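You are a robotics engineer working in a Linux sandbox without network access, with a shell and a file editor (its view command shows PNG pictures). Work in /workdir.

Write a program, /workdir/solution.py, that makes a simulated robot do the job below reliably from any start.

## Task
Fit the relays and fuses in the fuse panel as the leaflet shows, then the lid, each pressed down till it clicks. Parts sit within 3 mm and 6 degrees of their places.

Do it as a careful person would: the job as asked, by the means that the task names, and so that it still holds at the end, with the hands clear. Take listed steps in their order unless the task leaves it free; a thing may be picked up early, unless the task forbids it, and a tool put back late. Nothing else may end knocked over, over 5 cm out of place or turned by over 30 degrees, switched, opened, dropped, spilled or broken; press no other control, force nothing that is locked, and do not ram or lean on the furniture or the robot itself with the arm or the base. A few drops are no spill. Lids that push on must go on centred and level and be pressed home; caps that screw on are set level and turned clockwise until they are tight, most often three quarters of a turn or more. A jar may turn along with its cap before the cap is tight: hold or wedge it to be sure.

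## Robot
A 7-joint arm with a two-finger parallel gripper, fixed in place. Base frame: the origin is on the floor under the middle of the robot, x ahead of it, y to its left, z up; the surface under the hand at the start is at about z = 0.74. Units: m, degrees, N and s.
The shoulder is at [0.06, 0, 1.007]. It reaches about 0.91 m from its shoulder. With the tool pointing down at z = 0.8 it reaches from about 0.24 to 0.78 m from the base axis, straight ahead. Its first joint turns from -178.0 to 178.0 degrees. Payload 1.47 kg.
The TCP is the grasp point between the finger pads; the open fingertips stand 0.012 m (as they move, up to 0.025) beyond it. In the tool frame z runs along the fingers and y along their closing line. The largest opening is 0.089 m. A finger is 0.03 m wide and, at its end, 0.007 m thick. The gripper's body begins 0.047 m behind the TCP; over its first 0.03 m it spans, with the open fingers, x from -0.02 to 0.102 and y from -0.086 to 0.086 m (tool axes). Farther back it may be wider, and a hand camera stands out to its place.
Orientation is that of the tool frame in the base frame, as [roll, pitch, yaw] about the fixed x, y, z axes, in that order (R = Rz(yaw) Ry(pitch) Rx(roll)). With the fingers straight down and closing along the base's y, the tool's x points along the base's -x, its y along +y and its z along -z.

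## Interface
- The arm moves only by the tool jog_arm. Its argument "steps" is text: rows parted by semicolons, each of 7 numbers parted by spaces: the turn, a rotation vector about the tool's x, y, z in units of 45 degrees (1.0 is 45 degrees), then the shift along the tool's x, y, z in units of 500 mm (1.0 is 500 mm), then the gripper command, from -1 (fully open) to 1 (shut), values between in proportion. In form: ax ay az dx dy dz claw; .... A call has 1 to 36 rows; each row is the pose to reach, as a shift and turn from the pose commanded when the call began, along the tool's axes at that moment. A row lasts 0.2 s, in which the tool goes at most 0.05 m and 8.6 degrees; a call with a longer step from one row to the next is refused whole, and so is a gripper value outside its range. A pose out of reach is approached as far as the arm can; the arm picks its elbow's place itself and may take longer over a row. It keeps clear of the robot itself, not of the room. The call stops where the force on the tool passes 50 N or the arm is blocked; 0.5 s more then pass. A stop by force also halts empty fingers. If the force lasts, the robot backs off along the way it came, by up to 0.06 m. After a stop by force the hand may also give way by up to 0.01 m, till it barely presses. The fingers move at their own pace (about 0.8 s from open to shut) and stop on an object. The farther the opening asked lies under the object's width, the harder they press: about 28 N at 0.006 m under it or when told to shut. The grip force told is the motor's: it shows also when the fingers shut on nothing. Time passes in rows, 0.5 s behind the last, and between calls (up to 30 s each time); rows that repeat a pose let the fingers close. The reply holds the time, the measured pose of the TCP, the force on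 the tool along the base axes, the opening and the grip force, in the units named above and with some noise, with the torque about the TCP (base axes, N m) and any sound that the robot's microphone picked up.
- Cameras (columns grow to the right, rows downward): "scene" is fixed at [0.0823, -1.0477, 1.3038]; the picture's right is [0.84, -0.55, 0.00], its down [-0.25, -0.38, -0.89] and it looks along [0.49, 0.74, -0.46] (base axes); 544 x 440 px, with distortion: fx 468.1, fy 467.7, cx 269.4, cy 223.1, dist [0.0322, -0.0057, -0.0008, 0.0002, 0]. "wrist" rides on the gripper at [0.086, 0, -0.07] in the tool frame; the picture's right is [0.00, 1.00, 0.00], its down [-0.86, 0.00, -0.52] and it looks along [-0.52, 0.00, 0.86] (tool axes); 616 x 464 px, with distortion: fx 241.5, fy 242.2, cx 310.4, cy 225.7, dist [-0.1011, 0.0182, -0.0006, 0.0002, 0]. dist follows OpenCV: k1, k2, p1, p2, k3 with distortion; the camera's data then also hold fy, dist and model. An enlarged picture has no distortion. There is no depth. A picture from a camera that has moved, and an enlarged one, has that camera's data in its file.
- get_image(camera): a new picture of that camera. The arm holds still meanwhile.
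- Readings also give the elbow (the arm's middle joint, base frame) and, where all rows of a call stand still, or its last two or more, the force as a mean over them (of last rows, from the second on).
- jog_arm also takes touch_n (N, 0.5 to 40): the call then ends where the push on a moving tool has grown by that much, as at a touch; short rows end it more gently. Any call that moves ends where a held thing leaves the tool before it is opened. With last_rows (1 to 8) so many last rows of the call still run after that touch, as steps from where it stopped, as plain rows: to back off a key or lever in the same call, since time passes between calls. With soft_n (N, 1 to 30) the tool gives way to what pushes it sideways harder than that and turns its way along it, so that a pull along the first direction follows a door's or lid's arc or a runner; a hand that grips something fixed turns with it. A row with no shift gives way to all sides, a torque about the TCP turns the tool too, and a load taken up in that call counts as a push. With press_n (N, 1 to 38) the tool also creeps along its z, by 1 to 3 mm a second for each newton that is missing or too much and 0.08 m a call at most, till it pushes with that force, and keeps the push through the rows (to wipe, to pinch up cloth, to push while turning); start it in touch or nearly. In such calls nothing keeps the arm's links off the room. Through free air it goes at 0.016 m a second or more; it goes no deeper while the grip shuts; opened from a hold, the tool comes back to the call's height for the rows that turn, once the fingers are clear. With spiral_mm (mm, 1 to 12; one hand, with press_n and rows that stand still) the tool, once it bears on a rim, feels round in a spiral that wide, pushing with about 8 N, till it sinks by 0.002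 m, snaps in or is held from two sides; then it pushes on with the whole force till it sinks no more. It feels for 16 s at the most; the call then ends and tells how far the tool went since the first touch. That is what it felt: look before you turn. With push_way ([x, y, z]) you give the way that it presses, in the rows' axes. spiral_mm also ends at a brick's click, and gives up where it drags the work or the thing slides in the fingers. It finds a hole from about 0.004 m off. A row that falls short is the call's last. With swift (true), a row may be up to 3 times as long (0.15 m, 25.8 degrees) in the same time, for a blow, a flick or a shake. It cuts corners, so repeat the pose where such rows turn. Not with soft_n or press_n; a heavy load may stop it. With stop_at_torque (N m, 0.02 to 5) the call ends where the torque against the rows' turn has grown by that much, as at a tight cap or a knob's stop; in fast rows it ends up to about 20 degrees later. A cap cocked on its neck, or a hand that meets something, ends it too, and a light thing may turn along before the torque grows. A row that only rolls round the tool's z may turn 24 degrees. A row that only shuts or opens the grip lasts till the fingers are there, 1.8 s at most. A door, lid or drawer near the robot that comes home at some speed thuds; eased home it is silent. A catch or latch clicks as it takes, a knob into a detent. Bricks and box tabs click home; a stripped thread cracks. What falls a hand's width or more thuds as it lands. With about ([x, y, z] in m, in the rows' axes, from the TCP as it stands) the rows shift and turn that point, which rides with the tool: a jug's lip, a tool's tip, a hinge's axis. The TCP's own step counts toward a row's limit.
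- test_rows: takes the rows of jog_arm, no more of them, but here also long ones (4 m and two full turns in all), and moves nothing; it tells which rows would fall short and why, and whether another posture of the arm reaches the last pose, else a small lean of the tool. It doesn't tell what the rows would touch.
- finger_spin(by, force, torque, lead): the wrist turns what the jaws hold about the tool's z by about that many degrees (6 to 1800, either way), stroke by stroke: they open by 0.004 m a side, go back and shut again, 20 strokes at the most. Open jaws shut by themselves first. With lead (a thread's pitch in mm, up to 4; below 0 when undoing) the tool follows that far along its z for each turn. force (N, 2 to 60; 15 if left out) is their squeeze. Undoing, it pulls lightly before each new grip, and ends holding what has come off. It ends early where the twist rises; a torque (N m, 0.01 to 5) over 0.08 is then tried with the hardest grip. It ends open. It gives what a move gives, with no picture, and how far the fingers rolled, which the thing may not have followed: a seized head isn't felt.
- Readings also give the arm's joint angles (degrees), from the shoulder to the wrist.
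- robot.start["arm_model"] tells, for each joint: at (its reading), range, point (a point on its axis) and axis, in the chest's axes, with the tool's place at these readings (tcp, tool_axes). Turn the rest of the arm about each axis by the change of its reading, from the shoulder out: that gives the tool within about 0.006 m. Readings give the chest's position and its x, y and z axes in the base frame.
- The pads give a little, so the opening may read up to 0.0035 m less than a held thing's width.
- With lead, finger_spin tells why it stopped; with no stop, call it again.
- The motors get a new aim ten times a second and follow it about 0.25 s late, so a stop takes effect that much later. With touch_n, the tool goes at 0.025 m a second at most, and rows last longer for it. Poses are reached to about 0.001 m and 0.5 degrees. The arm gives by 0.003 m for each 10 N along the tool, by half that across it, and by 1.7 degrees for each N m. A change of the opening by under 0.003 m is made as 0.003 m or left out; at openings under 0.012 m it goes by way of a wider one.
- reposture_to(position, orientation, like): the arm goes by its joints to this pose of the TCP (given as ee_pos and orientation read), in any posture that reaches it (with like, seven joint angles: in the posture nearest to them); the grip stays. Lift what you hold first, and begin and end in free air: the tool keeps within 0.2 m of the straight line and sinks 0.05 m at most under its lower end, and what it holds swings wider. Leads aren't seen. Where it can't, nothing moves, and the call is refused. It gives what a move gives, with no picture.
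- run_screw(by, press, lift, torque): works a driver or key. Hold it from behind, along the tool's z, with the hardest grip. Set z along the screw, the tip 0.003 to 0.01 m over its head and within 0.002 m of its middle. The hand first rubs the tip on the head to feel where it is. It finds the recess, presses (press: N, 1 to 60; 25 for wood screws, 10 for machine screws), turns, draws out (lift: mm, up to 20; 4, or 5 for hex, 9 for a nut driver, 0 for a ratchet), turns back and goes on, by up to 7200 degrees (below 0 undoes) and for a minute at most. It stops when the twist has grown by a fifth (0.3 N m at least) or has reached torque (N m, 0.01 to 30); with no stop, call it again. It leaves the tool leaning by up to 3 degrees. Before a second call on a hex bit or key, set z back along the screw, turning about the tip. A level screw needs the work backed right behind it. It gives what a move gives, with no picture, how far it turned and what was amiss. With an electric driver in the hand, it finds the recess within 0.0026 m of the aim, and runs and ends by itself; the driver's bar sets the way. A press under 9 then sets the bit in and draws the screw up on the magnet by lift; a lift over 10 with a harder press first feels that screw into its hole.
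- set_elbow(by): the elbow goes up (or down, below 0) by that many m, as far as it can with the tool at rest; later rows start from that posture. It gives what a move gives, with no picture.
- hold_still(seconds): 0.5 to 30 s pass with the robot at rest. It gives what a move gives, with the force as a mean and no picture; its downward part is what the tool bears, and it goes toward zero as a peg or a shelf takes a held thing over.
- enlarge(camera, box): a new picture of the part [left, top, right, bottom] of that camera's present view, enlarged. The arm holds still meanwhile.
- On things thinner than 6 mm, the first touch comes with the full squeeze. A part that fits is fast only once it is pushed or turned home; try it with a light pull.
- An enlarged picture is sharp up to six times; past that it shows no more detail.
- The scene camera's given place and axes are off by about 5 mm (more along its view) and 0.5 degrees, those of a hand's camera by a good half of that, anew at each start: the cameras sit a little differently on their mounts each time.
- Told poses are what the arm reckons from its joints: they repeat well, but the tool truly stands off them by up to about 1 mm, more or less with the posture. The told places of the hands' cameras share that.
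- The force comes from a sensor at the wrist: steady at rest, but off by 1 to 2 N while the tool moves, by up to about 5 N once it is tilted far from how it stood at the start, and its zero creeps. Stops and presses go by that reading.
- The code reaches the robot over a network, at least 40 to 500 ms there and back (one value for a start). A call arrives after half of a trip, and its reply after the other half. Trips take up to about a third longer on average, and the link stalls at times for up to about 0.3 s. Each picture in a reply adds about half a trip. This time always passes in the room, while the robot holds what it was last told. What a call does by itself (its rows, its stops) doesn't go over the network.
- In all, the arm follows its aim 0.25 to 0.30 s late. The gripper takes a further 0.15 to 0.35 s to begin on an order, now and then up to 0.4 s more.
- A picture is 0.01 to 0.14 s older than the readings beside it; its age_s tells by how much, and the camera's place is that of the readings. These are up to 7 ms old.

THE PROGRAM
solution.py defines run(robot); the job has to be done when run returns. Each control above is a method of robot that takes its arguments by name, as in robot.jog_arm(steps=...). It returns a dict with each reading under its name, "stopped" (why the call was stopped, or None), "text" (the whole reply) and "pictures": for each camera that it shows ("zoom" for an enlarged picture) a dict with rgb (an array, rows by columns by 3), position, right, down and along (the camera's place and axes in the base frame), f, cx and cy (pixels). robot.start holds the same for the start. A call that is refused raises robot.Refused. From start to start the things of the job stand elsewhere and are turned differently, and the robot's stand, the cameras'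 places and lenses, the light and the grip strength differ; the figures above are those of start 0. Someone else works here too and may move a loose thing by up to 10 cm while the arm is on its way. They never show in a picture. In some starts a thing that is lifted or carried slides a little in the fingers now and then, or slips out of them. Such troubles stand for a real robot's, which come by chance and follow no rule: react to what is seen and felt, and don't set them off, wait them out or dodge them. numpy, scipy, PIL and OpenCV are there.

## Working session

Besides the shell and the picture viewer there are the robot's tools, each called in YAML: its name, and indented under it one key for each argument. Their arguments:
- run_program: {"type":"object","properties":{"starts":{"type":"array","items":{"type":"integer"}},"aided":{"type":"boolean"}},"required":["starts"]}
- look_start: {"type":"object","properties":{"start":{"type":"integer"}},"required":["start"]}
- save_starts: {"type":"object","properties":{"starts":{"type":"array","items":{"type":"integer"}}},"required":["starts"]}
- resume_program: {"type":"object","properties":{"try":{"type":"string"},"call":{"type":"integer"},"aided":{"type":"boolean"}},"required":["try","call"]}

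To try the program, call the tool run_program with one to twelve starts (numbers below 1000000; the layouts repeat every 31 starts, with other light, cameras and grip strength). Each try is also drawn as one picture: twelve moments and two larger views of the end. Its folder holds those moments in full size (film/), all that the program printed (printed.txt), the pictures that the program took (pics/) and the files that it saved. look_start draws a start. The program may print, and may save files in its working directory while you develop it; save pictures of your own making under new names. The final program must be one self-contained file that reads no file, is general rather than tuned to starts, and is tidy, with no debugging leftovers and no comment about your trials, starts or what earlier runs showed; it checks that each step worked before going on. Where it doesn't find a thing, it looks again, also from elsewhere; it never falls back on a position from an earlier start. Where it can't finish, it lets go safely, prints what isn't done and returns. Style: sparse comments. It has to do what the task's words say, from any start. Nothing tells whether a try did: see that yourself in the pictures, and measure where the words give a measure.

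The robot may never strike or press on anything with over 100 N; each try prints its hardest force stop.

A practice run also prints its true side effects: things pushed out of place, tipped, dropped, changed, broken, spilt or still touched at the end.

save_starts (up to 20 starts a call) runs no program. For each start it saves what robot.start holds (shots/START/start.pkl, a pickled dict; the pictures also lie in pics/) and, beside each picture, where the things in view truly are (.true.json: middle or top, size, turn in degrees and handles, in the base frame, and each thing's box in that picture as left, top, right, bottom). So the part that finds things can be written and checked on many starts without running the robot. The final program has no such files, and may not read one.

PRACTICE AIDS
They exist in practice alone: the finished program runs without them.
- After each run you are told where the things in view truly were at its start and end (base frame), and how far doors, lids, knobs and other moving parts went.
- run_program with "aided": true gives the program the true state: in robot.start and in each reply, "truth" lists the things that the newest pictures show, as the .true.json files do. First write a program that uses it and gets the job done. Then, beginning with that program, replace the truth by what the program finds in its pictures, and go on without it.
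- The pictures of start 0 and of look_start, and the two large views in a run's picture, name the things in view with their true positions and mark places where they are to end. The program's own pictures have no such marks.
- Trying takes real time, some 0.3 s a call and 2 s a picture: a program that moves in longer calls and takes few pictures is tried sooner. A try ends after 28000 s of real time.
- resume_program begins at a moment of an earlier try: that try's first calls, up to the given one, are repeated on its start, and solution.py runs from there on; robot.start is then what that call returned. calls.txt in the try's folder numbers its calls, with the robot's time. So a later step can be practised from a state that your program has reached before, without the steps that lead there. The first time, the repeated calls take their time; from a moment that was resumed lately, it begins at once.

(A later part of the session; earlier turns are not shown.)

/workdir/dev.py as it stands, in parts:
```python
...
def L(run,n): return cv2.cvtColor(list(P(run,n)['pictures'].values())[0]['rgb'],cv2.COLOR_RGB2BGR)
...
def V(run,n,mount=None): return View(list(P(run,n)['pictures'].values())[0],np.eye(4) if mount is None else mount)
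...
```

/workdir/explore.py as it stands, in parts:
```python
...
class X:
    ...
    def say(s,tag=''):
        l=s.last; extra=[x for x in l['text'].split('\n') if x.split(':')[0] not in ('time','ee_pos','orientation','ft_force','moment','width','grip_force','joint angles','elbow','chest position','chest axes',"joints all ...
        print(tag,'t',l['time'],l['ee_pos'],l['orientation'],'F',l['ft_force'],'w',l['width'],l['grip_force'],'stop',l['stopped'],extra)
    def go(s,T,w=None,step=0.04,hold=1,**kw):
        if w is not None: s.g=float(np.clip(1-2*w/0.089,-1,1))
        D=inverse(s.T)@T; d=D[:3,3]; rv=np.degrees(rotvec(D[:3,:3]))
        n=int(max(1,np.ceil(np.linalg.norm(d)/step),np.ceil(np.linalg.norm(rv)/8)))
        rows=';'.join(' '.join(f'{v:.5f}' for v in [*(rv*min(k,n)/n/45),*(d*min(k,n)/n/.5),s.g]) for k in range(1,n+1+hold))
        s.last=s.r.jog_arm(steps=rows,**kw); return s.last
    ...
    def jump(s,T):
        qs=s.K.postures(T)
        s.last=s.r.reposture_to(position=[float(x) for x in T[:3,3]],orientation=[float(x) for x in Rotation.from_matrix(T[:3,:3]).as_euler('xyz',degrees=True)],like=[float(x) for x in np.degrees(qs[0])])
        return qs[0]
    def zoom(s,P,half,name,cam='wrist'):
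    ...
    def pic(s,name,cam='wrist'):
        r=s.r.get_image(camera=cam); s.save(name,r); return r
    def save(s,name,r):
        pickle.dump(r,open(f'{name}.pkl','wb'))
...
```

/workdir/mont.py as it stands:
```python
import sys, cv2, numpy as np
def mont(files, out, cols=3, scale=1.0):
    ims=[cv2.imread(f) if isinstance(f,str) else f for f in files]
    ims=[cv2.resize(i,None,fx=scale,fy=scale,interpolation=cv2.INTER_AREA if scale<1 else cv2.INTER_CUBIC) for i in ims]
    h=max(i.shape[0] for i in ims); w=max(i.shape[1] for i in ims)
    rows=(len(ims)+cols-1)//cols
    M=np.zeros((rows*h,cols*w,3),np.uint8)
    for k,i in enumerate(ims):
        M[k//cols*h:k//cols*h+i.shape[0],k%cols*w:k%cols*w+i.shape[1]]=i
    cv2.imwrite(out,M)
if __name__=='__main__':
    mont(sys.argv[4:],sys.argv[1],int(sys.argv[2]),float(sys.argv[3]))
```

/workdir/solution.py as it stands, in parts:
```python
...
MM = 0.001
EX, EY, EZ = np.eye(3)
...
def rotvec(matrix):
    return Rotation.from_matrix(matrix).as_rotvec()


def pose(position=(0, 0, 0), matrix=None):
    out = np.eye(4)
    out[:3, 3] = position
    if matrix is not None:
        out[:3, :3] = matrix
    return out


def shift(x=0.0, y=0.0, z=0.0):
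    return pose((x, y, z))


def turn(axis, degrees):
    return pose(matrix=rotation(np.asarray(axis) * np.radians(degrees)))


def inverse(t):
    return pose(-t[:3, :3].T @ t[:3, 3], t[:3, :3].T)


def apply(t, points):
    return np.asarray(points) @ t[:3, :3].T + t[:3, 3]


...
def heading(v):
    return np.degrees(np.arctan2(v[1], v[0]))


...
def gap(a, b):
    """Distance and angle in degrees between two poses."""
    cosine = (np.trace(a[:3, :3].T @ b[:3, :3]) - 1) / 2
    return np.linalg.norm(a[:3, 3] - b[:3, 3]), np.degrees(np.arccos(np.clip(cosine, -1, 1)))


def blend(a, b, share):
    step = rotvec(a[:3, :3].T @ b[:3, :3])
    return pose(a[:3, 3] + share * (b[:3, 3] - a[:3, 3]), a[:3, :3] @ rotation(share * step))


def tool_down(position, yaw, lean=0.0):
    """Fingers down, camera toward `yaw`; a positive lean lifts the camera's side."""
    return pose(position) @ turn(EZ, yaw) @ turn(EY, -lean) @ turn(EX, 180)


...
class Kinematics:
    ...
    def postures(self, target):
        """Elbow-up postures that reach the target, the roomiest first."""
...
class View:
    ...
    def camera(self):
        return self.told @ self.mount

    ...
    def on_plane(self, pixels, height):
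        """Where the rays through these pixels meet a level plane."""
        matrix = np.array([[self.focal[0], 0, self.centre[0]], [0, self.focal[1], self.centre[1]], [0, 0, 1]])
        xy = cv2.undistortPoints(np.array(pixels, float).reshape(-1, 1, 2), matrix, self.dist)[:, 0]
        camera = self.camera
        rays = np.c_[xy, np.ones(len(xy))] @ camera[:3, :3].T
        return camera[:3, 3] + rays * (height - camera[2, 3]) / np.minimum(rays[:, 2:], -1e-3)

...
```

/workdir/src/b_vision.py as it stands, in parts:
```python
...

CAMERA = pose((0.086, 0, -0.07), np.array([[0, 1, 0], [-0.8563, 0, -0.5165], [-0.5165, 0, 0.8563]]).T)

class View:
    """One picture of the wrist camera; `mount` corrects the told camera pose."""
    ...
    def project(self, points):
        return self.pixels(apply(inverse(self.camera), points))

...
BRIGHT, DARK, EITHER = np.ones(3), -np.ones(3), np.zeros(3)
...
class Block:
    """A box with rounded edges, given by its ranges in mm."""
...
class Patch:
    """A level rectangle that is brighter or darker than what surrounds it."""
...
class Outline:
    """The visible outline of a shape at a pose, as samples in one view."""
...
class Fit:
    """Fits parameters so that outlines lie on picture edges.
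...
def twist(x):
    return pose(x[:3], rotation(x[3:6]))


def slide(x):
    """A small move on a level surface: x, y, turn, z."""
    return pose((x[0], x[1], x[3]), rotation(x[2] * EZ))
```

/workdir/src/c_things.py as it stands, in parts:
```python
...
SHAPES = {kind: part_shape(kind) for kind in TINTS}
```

View /workdir/v/a.png

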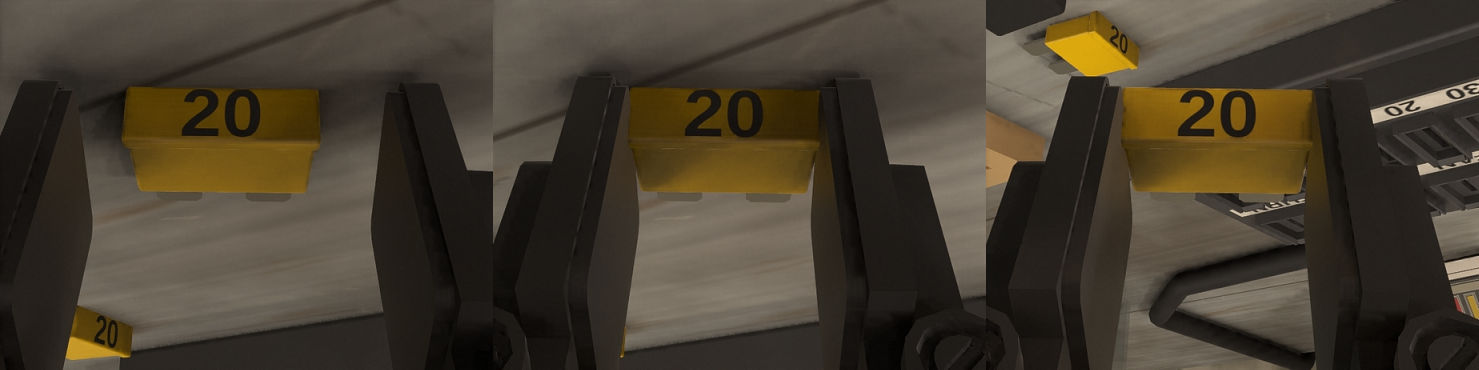

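```bash
cd /workdir
python3 - <<'E'
from dev import *
np.set_printoptions(precision=0,suppress=True)
def bp(n,yaw,pts,axis,off=0):
    v=V('006',n); T=tool_down((0.35,-0.55,0.95),yaw); c=apply(inverse(T),v.camera[:3,3]); out=[]
    for p in pts:
        d=apply(inverse(T),v.on_plane([p],0.5)[0])-c; out.append((c+d*(off-c[axis])/d[axis])*1e3)
    print(n,c*1e3,off); print(*out)
# side view
bp('handz0',-33,[(1459-1232,410),(1563-1232,410),(1459-1232,300)],1,.051)
bp('hand0',-33,[(199,250),(228,250),(197,205),(203,189)],1,.017)
bp('hand0',-33,[(242,303),(314,303),(221,172),(326,172),(218,125),(325,125),(225,60),(326,60)],1,0.02)
bp('hand0',-33,[(378,240),(405,263),(424,232),(398,215),(327,190),(327,205)],1,0.012)
bp('hand0',-33,[(120,78),(165,55),(60,60)],1,0.0)
# back view
bp('hand1',57,[(864-616,274),(912-616,274),(864-616,225)],0,-.057)
bp('hand1',57,[(826-616,280),(961-616,280),(828-616,170),(952-616,170),(836-616,140),(944-616,140),(812-616,135),(778-616,258),(1008-616,258)],0,0)
bp('handz2',57,[(948-544-72,840-464),(969-616,840-464),(990-616,805-464),(990-616,745-464),(997-616,722-464),(1068-616,685-464),(1100-616,650-464),(1060-616,570-464)],0,-.008)
E
cat src/[a-c]_*.py explore.py > solution.py; cat >> solution.py <<'E'
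def run(robot):
    x=X(robot); x.g=1-2*.02/.089
    part=pose((0.422,-0.079,0.7445))@turn(EZ,-36+270)@turn(EX,90)@shift(0,0,-.0047)
    G=pose([0.4084, -0.0691, 0.7695],Rotation.from_euler('xyz',[-179.9, 24.9, 143.9],degrees=True).as_matrix())
    H=inverse(G)@part
    rack=pose((0.5833,0.1682,0.756))@turn(EZ,-0.28); slot=rack@shift(-.035,.072)
    for s in (slot,slot@turn(EZ,180)):
        T=s@inverse(H)
        if T[1,2]>0: break
    print(x.last['joint angles'],np.degrees(x.K.postures(shift(0,0,.1)@T)))
    x.jump(shift(0,0,.1)@T); x.say(); print(x.last['joint angles']); x.go(shift(0,0,.017)@T); x.say(); x.zoom(slot[:3,3]+[0,0,.015],0.04,'hover'); x.pic('hoverw'); x.zoom(slot[:3,3]+[0,-0.08,.05],0.25,'sc','scene')
    x.save('H',(H,T,x.T))
E
```

```text
handz0 [  47.  563. -354.] 0.051
[-13.  51.  18.] [19. 51. 18.] [-12.  51. -23.]
hand0 [  47.  563. -354.] 0.017
[-53.  17. -76.] [-32.  17. -75.] [ -51.   17. -111.] [ -46.   17. -123.]
hand0 [  47.  563. -354.] 0.02
[-23.  20. -33.] [ 30.  20. -33.] [ -32.   20. -137.] [  40.   20. -137.] [ -32.   20. -171.] [  39.   20. -171.] [ -25.   20. -215.] [  40.   20. -215.]
hand0 [  47.  563. -354.] 0.012
[ 77.  12. -81.] [ 97.  12. -62.] [110.  12. -87.] [  91.   12. -101.] [  40.   12. -120.] [  40.   12. -109.]
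hand0 [  47.  563. -354.] 0.0
[ -99.    0. -197.] [ -67.    0. -213.] [-138.    0. -210.]
hand1 [-563.   47. -354.] -0.057
[-57. -13. -77.] [-57.  19. -77.] [ -57.  -12. -114.]
hand1 [-563.   47. -354.] 0
[  0. -49. -41.] [  0.  53. -41.] [   0.  -42. -131.] [   0.   47. -131.] [   0.  -34. -153.] [   0.   41. -153.] [   0.  -51. -157.] [  0. -84. -60.] [  0.  89. -60.]
handz2 [-563.   47. -354.] -0.008
[-8. 18. 35.] [-8. 25. 36.] [-8. 32. 21.] [-8. 32. -3.] [ -8.  35. -11.] [ -8.  58. -26.] [ -8.  68. -39.] [ -8.  55. -68.]
```

resume_program:
  try: "runs/007_start0"
  call: 39

```text
start 0: the program crashed; ended at 64 s after 4 calls; force stops 0; side effects: fb fuse7 is still touched; picture: runs/008_start0/film.png
truly, at the start (base frame, m): blue sixty amp fuse middle [0.715, -0.103, 0.744], turned -80.0 degrees; yellow twenty amp fuse middle [0.501, -0.2, 0.744], turned -100.0 degrees; orange forty amp fuse middle [0.739, 0.018, 0.744], turned -123.0 degrees; green thirty amp fuse middle [0.7, 0.084, 0.744], turned -114.0 degrees; yellow twenty amp fuse middle [0.469, 0.1, 0.744], turned 17.0 degrees; red fifty amp fuse middle [0.734, 0.307, 0.744], turned 115.0 degrees; green thirty amp fuse middle [0.391, 0.213, 0.744], turned -75.0 degrees; yellow twenty amp fuse middle [0.422, -0.079, 0.744], turned -36.0 degrees; orange forty amp fuse middle [0.73, -0.039, 0.744], turned -11.0 degrees; black relay middle [0.441, -0.176, 0.754], turned -94.0 degrees; white relay middle [0.424, -0.305, 0.754], turned -81.0 degrees; black relay middle [0.412, -0.567, 0.754], turned -133.0 degrees; purple relay middle [0.366, -0.405, 0.754], turned -31.0 degrees; flasher relay middle [0.564, -0.617, 0.754], turned -115.0 degrees; panel lid middle [0.708,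 -0.523, 0.777], turned -114.0 degrees
truly, at the end (base frame, m): blue sixty amp fuse middle [0.715, -0.103, 0.744], turned -80.0 degrees; yellow twenty amp fuse middle [0.501, -0.2, 0.744], turned -100.0 degrees; orange forty amp fuse middle [0.739, 0.018, 0.744], turned -123.0 degrees; green thirty amp fuse middle [0.7, 0.084, 0.744], turned -114.0 degrees; yellow twenty amp fuse middle [0.469, 0.1, 0.744], turned 17.0 degrees; red fifty amp fuse middle [0.734, 0.307, 0.744], turned 115.0 degrees; green thirty amp fuse middle [0.391, 0.213, 0.744], turned -75.0 degrees; yellow twenty amp fuse middle [0.547, 0.241, 0.774], turned -90.0 degrees; orange forty amp fuse middle [0.73, -0.039, 0.744], turned -11.0 degrees; black relay middle [0.441, -0.176, 0.754], turned -94.0 degrees; white relay middle [0.424, -0.305, 0.754], turned -81.0 degrees; black relay middle [0.412, -0.567, 0.754], turned -133.0 degrees; purple relay middle [0.366, -0.405, 0.754], turned -31.0 degrees; flasher relay middle [0.564, -0.617, 0.754], turned -115.0 degrees; panel lid middle [0.708, -0.523, 0.777], turned -114.0 degrees
[-12.8, -24.7, 2.1, 166.7, -32.4, 17.6, -125.6] [[  -3.33343467   23.72216178    6.00161326  118.26636075   73.97941878
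    67.46604461 -138.04869896]]
 t 62.0 [0.5484, 0.2161, 0.8777] [-179.8, -65.2, 89.9] F [0.3, -0.3, 0.1] w 0.0289 22.3 stop None []
[-3.9, 23.9, 6.6, 118.2, 73.8, 67.5, -138.1]
 t 63.4 [0.5481, 0.2147, 0.7941] [-179.7, -65.0, 89.4] F [0.2, -0.4, 0.3] w 0.0289 22.9 stop None []
Traceback (most recent call last):
  File "solution.py", line 504, in run
    x.jump(shift(0,0,.1)@T); x.say(); print(x.last['joint angles']); x.go(shift(0,0,.017)@T); x.say(); x.zoom(slot[:3,3]+[0,0,.015],0.04,'hover'); x.pic('hoverw'); x.zoom(slot[:3,3]+[0,-0.08,.05],0.25,'sc','scene')
                                                                                                                                                                    ~~~~~~^^^^^^^^^^^^^^^^^^^^^^^^^^^^^^^^^^^^^^^^^^^^
  File "solution.py", line 482, in zoom
    p=s.r.start['pictures']['scene']; C=pose(p['position'],np.array([p['right'],p['down'],p['along']]).T); f,cx,cy=p['f'],p['cx'],p['cy']; k1,k2=p['dist'][:2]; H,W=p['rgb'].shape[:2]
      ~~~~~~~~~~~~~~~~~~~~~^^^^^^^^^
KeyError: 'scene'
```

```bash
cd /workdir; ls runs/008_start0/film; python3 -c "
from dev import *
mont([L('008',k) for k in 'hover hoverw'.split()]+[sorted(glob.glob('runs/008_start0/film/*'))[-1]],'v/a.png',3,.9)"
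```

```text
00_0s.png
01_5s.png
02_11s.png
03_17s.png
04_22s.png
05_27s.png
06_39s.png
07_46s.png
08_51s.png
09_57s.png
10_63s.png
11_64s.png
```

View /workdir/v/a.png

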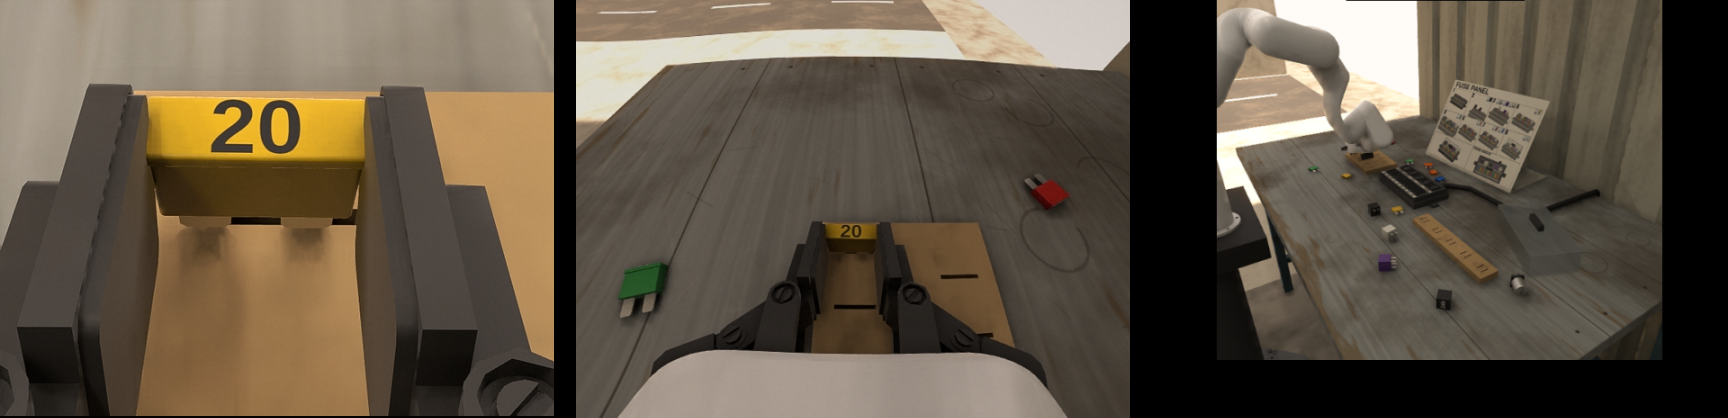

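```bash
cd /workdir
sed -i 's/CAMERA = pose((0.086, 0, -0.07),/CAMERA = pose((0.086, 0, -0.0706),/' src/b_vision.py
cat >> src/c_things.py <<'E'

# The panel's frame: origin in the middle of its deck, x from the fuses to the relays.
DECK_HEIGHT, RACK_HEIGHT, RIM_HEIGHT = 35 * MM, 16 * MM, 5 * MM
FUSE_SOCKETS = [shift(-24 * MM, (88 - 22 * k) * MM) for k in range(9)]
RELAY_SOCKETS = [shift(27 * MM, (82 - 41 * k) * MM) for k in range(5)]
RACK_SLOTS = ([shift(-35 * MM, (72 - 36 * k) * MM) for k in range(5)]
              + [shift(35 * MM, (54 - 36 * k) * MM) for k in range(4)])
RACK_PAIRS = [shift(0, 60 * k * MM) for k in range(-2, 3)]


def slots(places, length, offsets=(0,)):
    return [Patch((x - length / 2, x + length / 2), (y + d - 1.33, y + d + 1.33), 0, DARK)
            for x, y in (p[:2, 3] / MM for p in places) for d in offsets]


STRIPS = [Patch((x - 5, x + 5), (-105, 105), 0.3, BRIGHT) for x in (-49.5, 3.5)]
PANEL = STRIPS + slots(FUSE_SOCKETS, 26.3) + slots(RELAY_SOCKETS, 20.9, (-8, 8))
FUSE_RACK = [Patch((-60.2, 60.2), (-95.5, 95.5), 0, EITHER, weight=0.3)] + slots(RACK_SLOTS, 26.3)
RELAY_RACK = [Patch((-25, 25), (-145.5, 145.5), 0, EITHER, weight=0.3)] + slots(RACK_PAIRS, 20.9, (-8, 8))
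LID = [Block((-59.5, 59.5), (-113.5, 113.5), (0, 60), step=4, weight=0.5), Block((-7, 7), (-30, 30), (60, 74), DARK, 1.5)]
RIMS = [Block(*ranges, (0, 4.5))
        for places, a, b in ((FUSE_SOCKETS, 15.5, 5.5), (RELAY_SOCKETS, 15, 15))
        for x, y in (p[:2, 3] / MM for p in places)
        for ranges in (((x - a - 2, x + a + 2), (y - b - 2, y - b)), ((x - a - 2, x + a + 2), (y + b, y + b + 2)),
                       ((x - a - 2, x - a), (y - b, y + b)), ((x + a, x + a + 2), (y - b, y + b)))]


def fingertip(width):
    """How far the fingertips stand beyond the TCP at this opening."""
    return np.interp(width / MM, [0, 15, 29, 45, 60, 70, 80, 89], [24.9, 25.5, 25.3, 24, 21.6, 19.3, 16, 12]) * MM


def hand_ranges(width):
    """The hand as boxes in the tool frame, in mm: pads first, the camera last."""
    w, tip = width / 2 / MM, fingertip(width) / MM
    link = min(w + 52, 87)
    return [((-15, 15), (w, w + 7), (tip - 45, tip)), ((-15, 15), (-w - 7, -w), (tip - 45, tip)),
            ((-9, 9), (w + 7, w + 14), (tip - 45, tip - 13)), ((-9, 9), (-w - 14, -w - 7), (tip - 45, tip - 13)),
            ((-15, 15), (w, w + 22), (tip - 60, tip - 40)), ((-15, 15), (-w - 22, -w), (tip - 60, tip - 40)),
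            ((-15, 15), (-link, link), (-85, tip - 55)), ((-27, 27), (-52, 52), (-80, -42)),
            ((-37, 37), (-52, 52), (-225, -80)), ((-57, -30), (-17, 17), (-130, -81)),
            ((30, 85), (-8, 8), (-128, -88)), ((72, 108), (-15, 15), (-107, -61))]
E
cat > src/d_arm.py <<'E'


# --------------------------------------------------------------------- arm

OPEN = 0.089


class Failed(Exception):
    """A step did not work."""


class Arm:
    def __init__(self, robot):
        self.robot = robot
        self.kinematics = Kinematics(robot.start)
        self.mount = np.eye(4)
        self.opening = OPEN
        self.clicks = 0
        self.note(robot.start)

    def note(self, reply):
        self.tool = pose(reply["ee_pos"], Rotation.from_euler("xyz", reply["orientation"], degrees=True).as_matrix())
        self.joints = np.radians(reply["joint angles"])
        self.force = np.array(reply.get("mean force", reply["ft_force"]), float)
        self.width, self.squeeze = reply["width"], reply["grip_force"]
        self.stopped, self.text = reply["stopped"], reply["text"]
        self.clicks += "click" in self.text.lower()

    def follow(self, path, **options):
        """One call through these poses, each a row."""
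        claw = np.clip(1 - 2 * self.opening / OPEN, -1, 1)
        back = inverse(self.tool)
        rows = [[*np.degrees(rotvec(step[:3, :3])) / 45, *step[:3, 3] / 0.5, claw] for step in (back @ p for p in path)]
        steps = ";".join(" ".join(f"{v:.6f}" for v in row) for row in rows)
        self.note(self.robot.jog_arm(steps=steps, **options))

    def move(self, goal, step=0.03, rest=1, **options):
        """A straight move; tells whether it ran to its end."""
        start = self.tool
        distance, angle = gap(start, goal)
        count = int(np.ceil(max(distance / step, angle / 7, 1)))
        path = [blend(start, goal, k / count) for k in range(1, count + 1)] + [goal] * rest
        while path:
            self.follow(path[:22], **options)
            path = path[22:]
            if self.stopped:
                return False
        return True

    def settle(self, goal, distance=0.25 * MM, angle=0.25):
        for _ in range(3):
            off = gap(self.tool, goal)
            if off[0] < distance and off[1] < angle:
                return
            self.move(goal)

    def rise(self, height, step=0.03):
        return self.move(shift(z=height) @ self.tool, step)

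    def feel(self, way, force=2.5, step=2 * MM):
        """Move along `way` till something is touched; tells whether it was."""
        return not self.move(shift(*way) @ self.tool, step, rest=0, touch_n=force)

    def grip(self, opening):
        self.opening = opening
        self.follow([self.tool])

    def pause(self):
        self.note(self.robot.hold_still(seconds=0.5))

    def reposture(self, goal, joints):
        angles = Rotation.from_matrix(goal[:3, :3]).as_euler("xyz", degrees=True)
        self.note(self.robot.reposture_to(position=goal[:3, 3].tolist(), orientation=angles.tolist(),
                                          like=np.degrees(joints).tolist()))

    def screened(self, picture):
        view = View(picture, self.mount)
        tool = view.told @ inverse(CAMERA)
        view.screens = [(tool, Block(*ranges, step=50)) for ranges in hand_ranges(self.width + 1.5 * MM)[:8]]
        return view

    def look(self):
        return self.screened(self.robot.get_image(camera="wrist")["pictures"]["wrist"])

    def zoom(self, point, radius):
        """An enlarged picture of what lies within `radius` of a point."""
        lens = View(self.robot.start["pictures"]["wrist"], self.mount)
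        lens.told = self.tool @ CAMERA
        ball = np.asarray(point) + radius * np.r_[np.eye(3), -np.eye(3)] @ lens.camera[:3, :3].T
        pixels = lens.project(ball)
        half = np.maximum((pixels.max(0) - pixels.min(0)) / lens.size, 1 / 6).max() * lens.size / 2
        half = np.minimum(half, lens.size / 2)
        middle = np.clip(lens.project(np.asarray(point)), half, lens.size - half)
        box = [int(round(v)) for v in (*(middle - half), *(middle + half))]
        return self.screened(self.robot.enlarge(camera="wrist", box=box)["pictures"]["zoom"])


def aimed(point, distance, yaw, lean):
    """The tool pose at which the camera looks at a point from a distance."""
    tool = tool_down((0, 0, 0), yaw, lean)
    return shift(*(np.asarray(point) - apply(tool @ CAMERA, (0, 0, distance)))) @ tool
E
cat > ex2.py <<'E'

import pickle
LOG=open('log.txt','w')
def say(a,tag=''):
    extra=[x[:90] for x in a.text.split('\n') if x.split(':')[0] not in ('time','ee_pos','orientation','ft_force','moment','width','grip_force','joint angles','elbow','chest position','chest axes',"joints allow a turn about the tool's z of",'mean force')]
    print(tag,np.round(a.tool[:3,3]*1e3,1),'F',a.force.round(1),'w',a.width,extra,file=LOG,flush=True)
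def note(*a): print(*a,file=LOG,flush=True)
def keep(name,view,*items):
    im=cv2.cvtColor(view.rgb.astype(np.uint8),cv2.COLOR_RGB2BGR)
    for shape,T in items:
        for p in Outline(view,shape,T).pixels: cv2.circle(im,tuple(np.round(p*16).astype(int)),14,(255,0,255),-1,cv2.LINE_AA,4)
    cv2.imwrite(name+'.png',im); pickle.dump((view.__dict__|{'screens':[]},[T for _,T in items]),open(name+'.pkl','wb'))
def jump(a,T): a.reposture(T,a.kinematics.postures(T)[0])
np.set_printoptions(precision=2,suppress=True,linewidth=200)
def show(D): return np.r_[D[:3,3]*1e3,np.degrees(rotvec(D[:3,:3]))]
M0=twist(np.r_[np.array([2.65,2.72,-1.75])*MM,np.radians([-.2,-.03,-.55])])
PAN=pose((0.5801,-0.1015,0.7759))@turn(EZ,-0.257)@shift(.023)
RACK=PAN@shift(-.020,.270,-.019)
def inhand(a,v,S,H):
    tool=v.told@inverse(CAMERA)
    mid=H@shift(z=.01)
    f=Fit(lambda x:[(v,S,tool@pose(mid[:3,3])@twist(x)@pose(-mid[:3,3])@H)],[.002,.001,.002,.01,.06,.01],reaches=(3,2,1.5,1,.6,.4))
    H2=pose(mid[:3,3])@twist(f.x)@pose(-mid[:3,3])@H
    note('inhand',show(twist(f.x)),round(f.support,2),f.seen,'err',f.error*1e3)
    return H2,tool
def fixture(v,S,T):
    f=Fit(lambda x:[(v,S,T@slide(x))],[.002,.002,.01,.001],reaches=(3,2,1.5,1,.6,.4))
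    note('fix',show(slide(f.x)),round(f.support,2),f.seen)
    return T@slide(f.x)
E
cat src/[a-d]_*.py ex2.py > solution.py; cat >> solution.py <<'E'
def run(robot):
    a=Arm(robot); a.mount=M0; S=SHAPES['yellow']
    a.grip(.045)
    part=pose((0.4225,-0.079,0.7445))@turn(EZ,-36+270)@turn(EX,90)@shift(0,0,-.0047)
    corner=part[:3,3]+part[:3,2]*0.025; corner[2]=0.7405
    G=tool_down(corner,144,-23)@shift(-.015,0,-.024)
    jump(a,shift(z=.06)@G); a.move(shift(z=.006)@G); a.feel((0,0,-.01)); a.rise(.0012); a.grip(.02); say(a,'grip')
    H=inverse(a.tool)@part; a.rise(.1)
    slot=RACK_SLOTS[0]
    flip=[f for f in (np.eye(4),turn(EZ,180)) if (RACK@slot@f@inverse(H))[1,2]>0][0]
    T=RACK@slot@flip@inverse(H)
    jump(a,shift(z=.08)@T); a.move(shift(z=.019)@T); rack=RACK
    for k in range(2):
        v=a.zoom((a.tool@H)[:3,3]-[0,.012,0],.045); H,tool=inhand(a,v,S,H); v.screens+=[(tool@H,s) for s in S]
        rack=fixture(v,FUSE_RACK,rack); keep(f'hov{k}',v,(FUSE_RACK,rack)); v.screens=v.screens[:8];  keep(f'hovp{k}',v,(S,tool@H))
        want=rack@slot@shift(z=.016)@flip; note('off',show(inverse(want)@tool@H))
        goal=want@inverse(tool@H)@a.tool; a.move(goal); a.settle(goal); note('left',show(inverse(goal)@a.tool))
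    t=a.feel((0,0,-.012)); say(a,f'down {t}'); note('z',show(inverse(rack@slot)@a.tool@H))
    a.grip(.04); say(a,'open'); v=a.zoom((rack@slot)[:3,3],.045); keep('rel',v,(S,rack@slot))
    a.move(shift(z=.05)@a.tool@shift(z=-.02)); say(a)
    part=rack@slot
    G=tool_down(part[:3,3]+[0,0,.009+.0253],heading(part[:3,1])+180)
    jump(a,shift(z=.05)@G); v=a.zoom(part[:3,3],.04)
    f=Fit(lambda x:[(v,S,part@twist(x))],[.001,.001,.001,.03,.01,.03]); note('stand',show(twist(f.x)),f.support); part=part@twist(f.x); keep('stand',v,(S,part))
    G=tool_down(part[:3,3]+[0,0,.009+.0253],heading(part[:3,1])+180)
    a.move(G); a.settle(G); a.grip(.02); say(a,'grip'); H=inverse(a.tool)@part; a.rise(.02,.005); a.rise(.06)
    sock=FUSE_SOCKETS[1]
    flip=np.eye(4) if (a.tool@H)[0,0]>0 else turn(EZ,180)
    T=PAN@sock@flip@inverse(H); a.move(shift(z=.05)@T); a.move(shift(z=.021)@T); pan=PAN
    for k in range(2):
        v=a.zoom((a.tool@H)[:3,3],.055); H,tool=inhand(a,v,S,H); keep(f'insp{k}',v,(S,tool@H)); v.screens+=[(tool@H,s) for s in S]+[(pan,s) for s in RIMS]
        pan=fixture(v,PANEL,pan); keep(f'ins{k}',v,(PANEL,pan))
        want=pan@sock@shift(z=.017)@flip; note('off',show(inverse(want)@tool@H))
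        goal=want@inverse(tool@H)@a.tool; a.move(goal); a.settle(goal); note('left',show(inverse(goal)@a.tool))
    t=a.feel((0,0,-.02)); say(a,f'down {t}'); note('z',show(inverse(pan@sock)@a.tool@H))
    for k in range(14):
        a.move(shift(z=-.001)@a.tool,rest=2); say(a,'push'); note('z',show(inverse(pan@sock)@a.tool@H))
        if a.force[2]>36: break
    a.grip(.036); say(a,'open'); a.rise(.05); v=a.zoom((pan@sock)[:3,3],.05); keep('done',v,(S,pan@sock))
    f=Fit(lambda x:[(v,S,pan@sock@twist(x))],[.0005,.0005,.003,.03,.01,.01]); note('seat',show(twist(f.x)),f.support)
E
```

```text
(no output)
```

run_program:
  starts: [0]
  aided: true

```text
start 0: the program ran to its end; ended at 81 s after 60 calls; force stops 0; side effects: none; picture: runs/009_start0/film.png
truly, at the start (base frame, m): blue sixty amp fuse middle [0.715, -0.103, 0.744], turned -80.0 degrees; yellow twenty amp fuse middle [0.501, -0.2, 0.744], turned -100.0 degrees; orange forty amp fuse middle [0.739, 0.018, 0.744], turned -123.0 degrees; green thirty amp fuse middle [0.7, 0.084, 0.744], turned -114.0 degrees; yellow twenty amp fuse middle [0.469, 0.1, 0.744], turned 17.0 degrees; red fifty amp fuse middle [0.734, 0.307, 0.744], turned 115.0 degrees; green thirty amp fuse middle [0.391, 0.213, 0.744], turned -75.0 degrees; yellow twenty amp fuse middle [0.422, -0.079, 0.744], turned -36.0 degrees; orange forty amp fuse middle [0.73, -0.039, 0.744], turned -11.0 degrees; black relay middle [0.441, -0.176, 0.754], turned -94.0 degrees; white relay middle [0.424, -0.305, 0.754], turned -81.0 degrees; black relay middle [0.412, -0.567, 0.754], turned -133.0 degrees; purple relay middle [0.366, -0.405, 0.754], turned -31.0 degrees; flasher relay middle [0.564, -0.617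, 0.754], turned -115.0 degrees; panel lid middle [0.708, -0.523, 0.777], turned -114.0 degrees
truly, at the end (base frame, m): blue sixty amp fuse middle [0.715, -0.103, 0.744], turned -80.0 degrees; yellow twenty amp fuse middle [0.501, -0.2, 0.744], turned -100.0 degrees; orange forty amp fuse middle [0.739, 0.018, 0.744], turned -123.0 degrees; green thirty amp fuse middle [0.7, 0.084, 0.744], turned -114.0 degrees; yellow twenty amp fuse middle [0.469, 0.1, 0.744], turned 17.0 degrees; red fifty amp fuse middle [0.734, 0.307, 0.744], turned 115.0 degrees; green thirty amp fuse middle [0.391, 0.213, 0.744], turned -75.0 degrees; yellow twenty amp fuse middle [0.552, 0.304, 0.744], turned -105.0 degrees; orange forty amp fuse middle [0.73, -0.039, 0.744], turned -11.0 degrees; black relay middle [0.441, -0.176, 0.754], turned -94.0 degrees; white relay middle [0.424, -0.305, 0.754], turned -81.0 degrees; black relay middle [0.412, -0.567, 0.754], turned -133.0 degrees; purple relay middle [0.366, -0.405, 0.754], turned -31.0 degrees; flasher relay middle [0.564, -0.617, 0.754], turned -115.0 degrees; panel lid middle [0.708, -0.523, 0.777], turned -114.0 degrees; leaflet middle [0.911, -0.076, 0.873], turned -83.0 degrees
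```

```bash
cd /workdir; R=$(ls -d runs/*|tail -1); cat $R/log.txt; python3 mont.py v/a.png 3 .8 $R/{hovp0,hov1,rel,insp0,ins1,done}.png
```

```text
grip [409.2 -70.  769.4] F [0.1 0.  0.4] w 0.0289 []
inhand [-2.24 -0.31  1.42 -0.05  1.25  0.06] 0.45 108 err [0.54 0.1  0.6  8.   4.9  7.23]
fix [0. 0. 0. 0. 0. 0.] 0.0 0
off [ 1.72 -1.52  0.26 -1.44  0.05 -0.1 ]
left [ 0.41 -0.18 -0.57  0.07 -0.16  0.36]
inhand [-0.89 -0.    0.96 -0.03 -0.17 -0.01] 0.46 108 err [0.53 0.11 0.59 8.04 4.82 7.31]
fix [0. 0. 0. 0. 0. 0.] 0.0 0
off [ 0.5  -0.49 -0.64  0.27 -0.35 -0.13]
left [-0.23 -0.2   0.01 -0.45 -0.27 -0.  ]
down True [550.6 214.3 792.8] F [ 0.3 -0.5  1. ] w 0.0289 ['stopped in row 5: the force on the tool changed by as much as was asked; the commanded pos']
z [  1.52  -0.9   10.71  -0.44   0.5  179.73]
open [550.5 214.4 792.8] F [ 0.2 -0.3  0.6] w 0.0394 []
 [550.6 195.3 850.8] F [ 0.2 -0.1  0.4] w 0.0394 []
stand [-0.28 -0.02  0.02 -0.04  0.02  0.  ] 0.016310243742261234
grip [549.7 240.7 791.2] F [-0.1  0.2  0. ] w 0.0197 []
inhand [-0.04 -0.73 -0.16  0.07 -5.08  0.01] 0.26 76 err [1.01 0.25 1.22 9.31 9.15 8.81]
fix [ 0.13 -0.22  0.26  0.    0.   -0.01] 0.97 35
off [ 0.09  0.87  3.74  5.15  0.07 -0.04]
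left [-0.16  0.47  0.49  0.17 -0.26 -0.36]
inhand [ 1.39  0.13  1.43 -0.09 -3.89  0.11] 0.22 66 err [1.25 0.84 1.55 9.43 8.9  8.88]
fix [-0.02 -0.12  0.15  0.    0.   -0.03] 0.98 274
off [-0.49 -0.76 -1.66  4.07 -0.08  0.33]
left [ 0.46 -0.22 -0.28 -0.03 -0.27 -0.31]
down False [580.1 -31.  807.9] F [0.  0.3 0. ] w 0.0197 []
z [ 0.82 -0.4  -3.44  0.23  0.03  0.22]
push [580.3 -31.  806.9] F [ 0.1  0.1 -0.1] w 0.0197 []
z [ 1.02 -0.4  -4.44  0.23  0.03  0.22]
push [580.5 -31.  806.7] F [0.  0.1 1.4] w 0.0197 []
z [ 1.22 -0.34 -4.65  0.33  0.03  0.22]
push [580.7 -31.1 806.7] F [-0.6 -0.   4.1] w 0.0201 []
z [ 1.42 -0.44 -4.65  0.33  0.03  0.22]
push [580.7 -31.1 806.7] F [-0.8 -0.   4.3] w 0.0201 []
z [ 1.42 -0.44 -4.65  0.33  0.03  0.22]
push [580.8 -31.1 806.6] F [-1.7 -0.   6.2] w 0.0201 []
z [ 1.46 -0.38 -4.76  0.43  0.13  0.2 ]
push [580.8 -31.  806.6] F [-2.8 -0.   8.2] w 0.0204 []
z [ 1.47 -0.28 -4.76  0.43  0.13  0.3 ]
push [580.8 -30.8 806.7] F [-2.9  0.9  9.8] w 0.0204 []
z [ 1.47 -0.32 -4.63  0.03  0.13  0.3 ]
push [580.9 -30.8 806.6] F [-3.5  1.  11.5] w 0.0204 []
z [ 1.58 -0.26 -4.74  0.13  0.13  0.4 ]
push [581.  -30.8 806.6] F [-4.5  1.  13.5] w 0.0204 []
z [ 1.68 -0.26 -4.74  0.13  0.13  0.4 ]
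push [580.9 -30.8 806.6] F [-3.8  0.3 14.7] w 0.0204 []
z [ 1.63 -0.26 -4.74  0.13  0.03  0.32]
push [581.  -30.8 806.6] F [-4.5  0.2 16.5] w 0.0204 []
z [ 1.73 -0.26 -4.74  0.13  0.03  0.32]
push [581.1 -30.9 806.6] F [-6.2  0.2 19.8] w 0.0207 []
z [ 1.77 -0.3  -4.74  0.23  0.13  0.3 ]
push [581.1 -30.9 806.6] F [-6.6  0.1 20.3] w 0.0207 []
z [ 1.77 -0.3  -4.74  0.23  0.13  0.3 ]
push [581.2 -30.9 806.6] F [-7.5  0.1 22.2] w 0.0207 []
z [ 1.88 -0.3  -4.74  0.23  0.13  0.4 ]
open [581.5 -31.4 806.3] F [-0.   0.3  0.3] w 0.0357 []
seat [ 0.01 -0.01  1.52 -2.71 -0.    0.01] 0.15133556038266852
```

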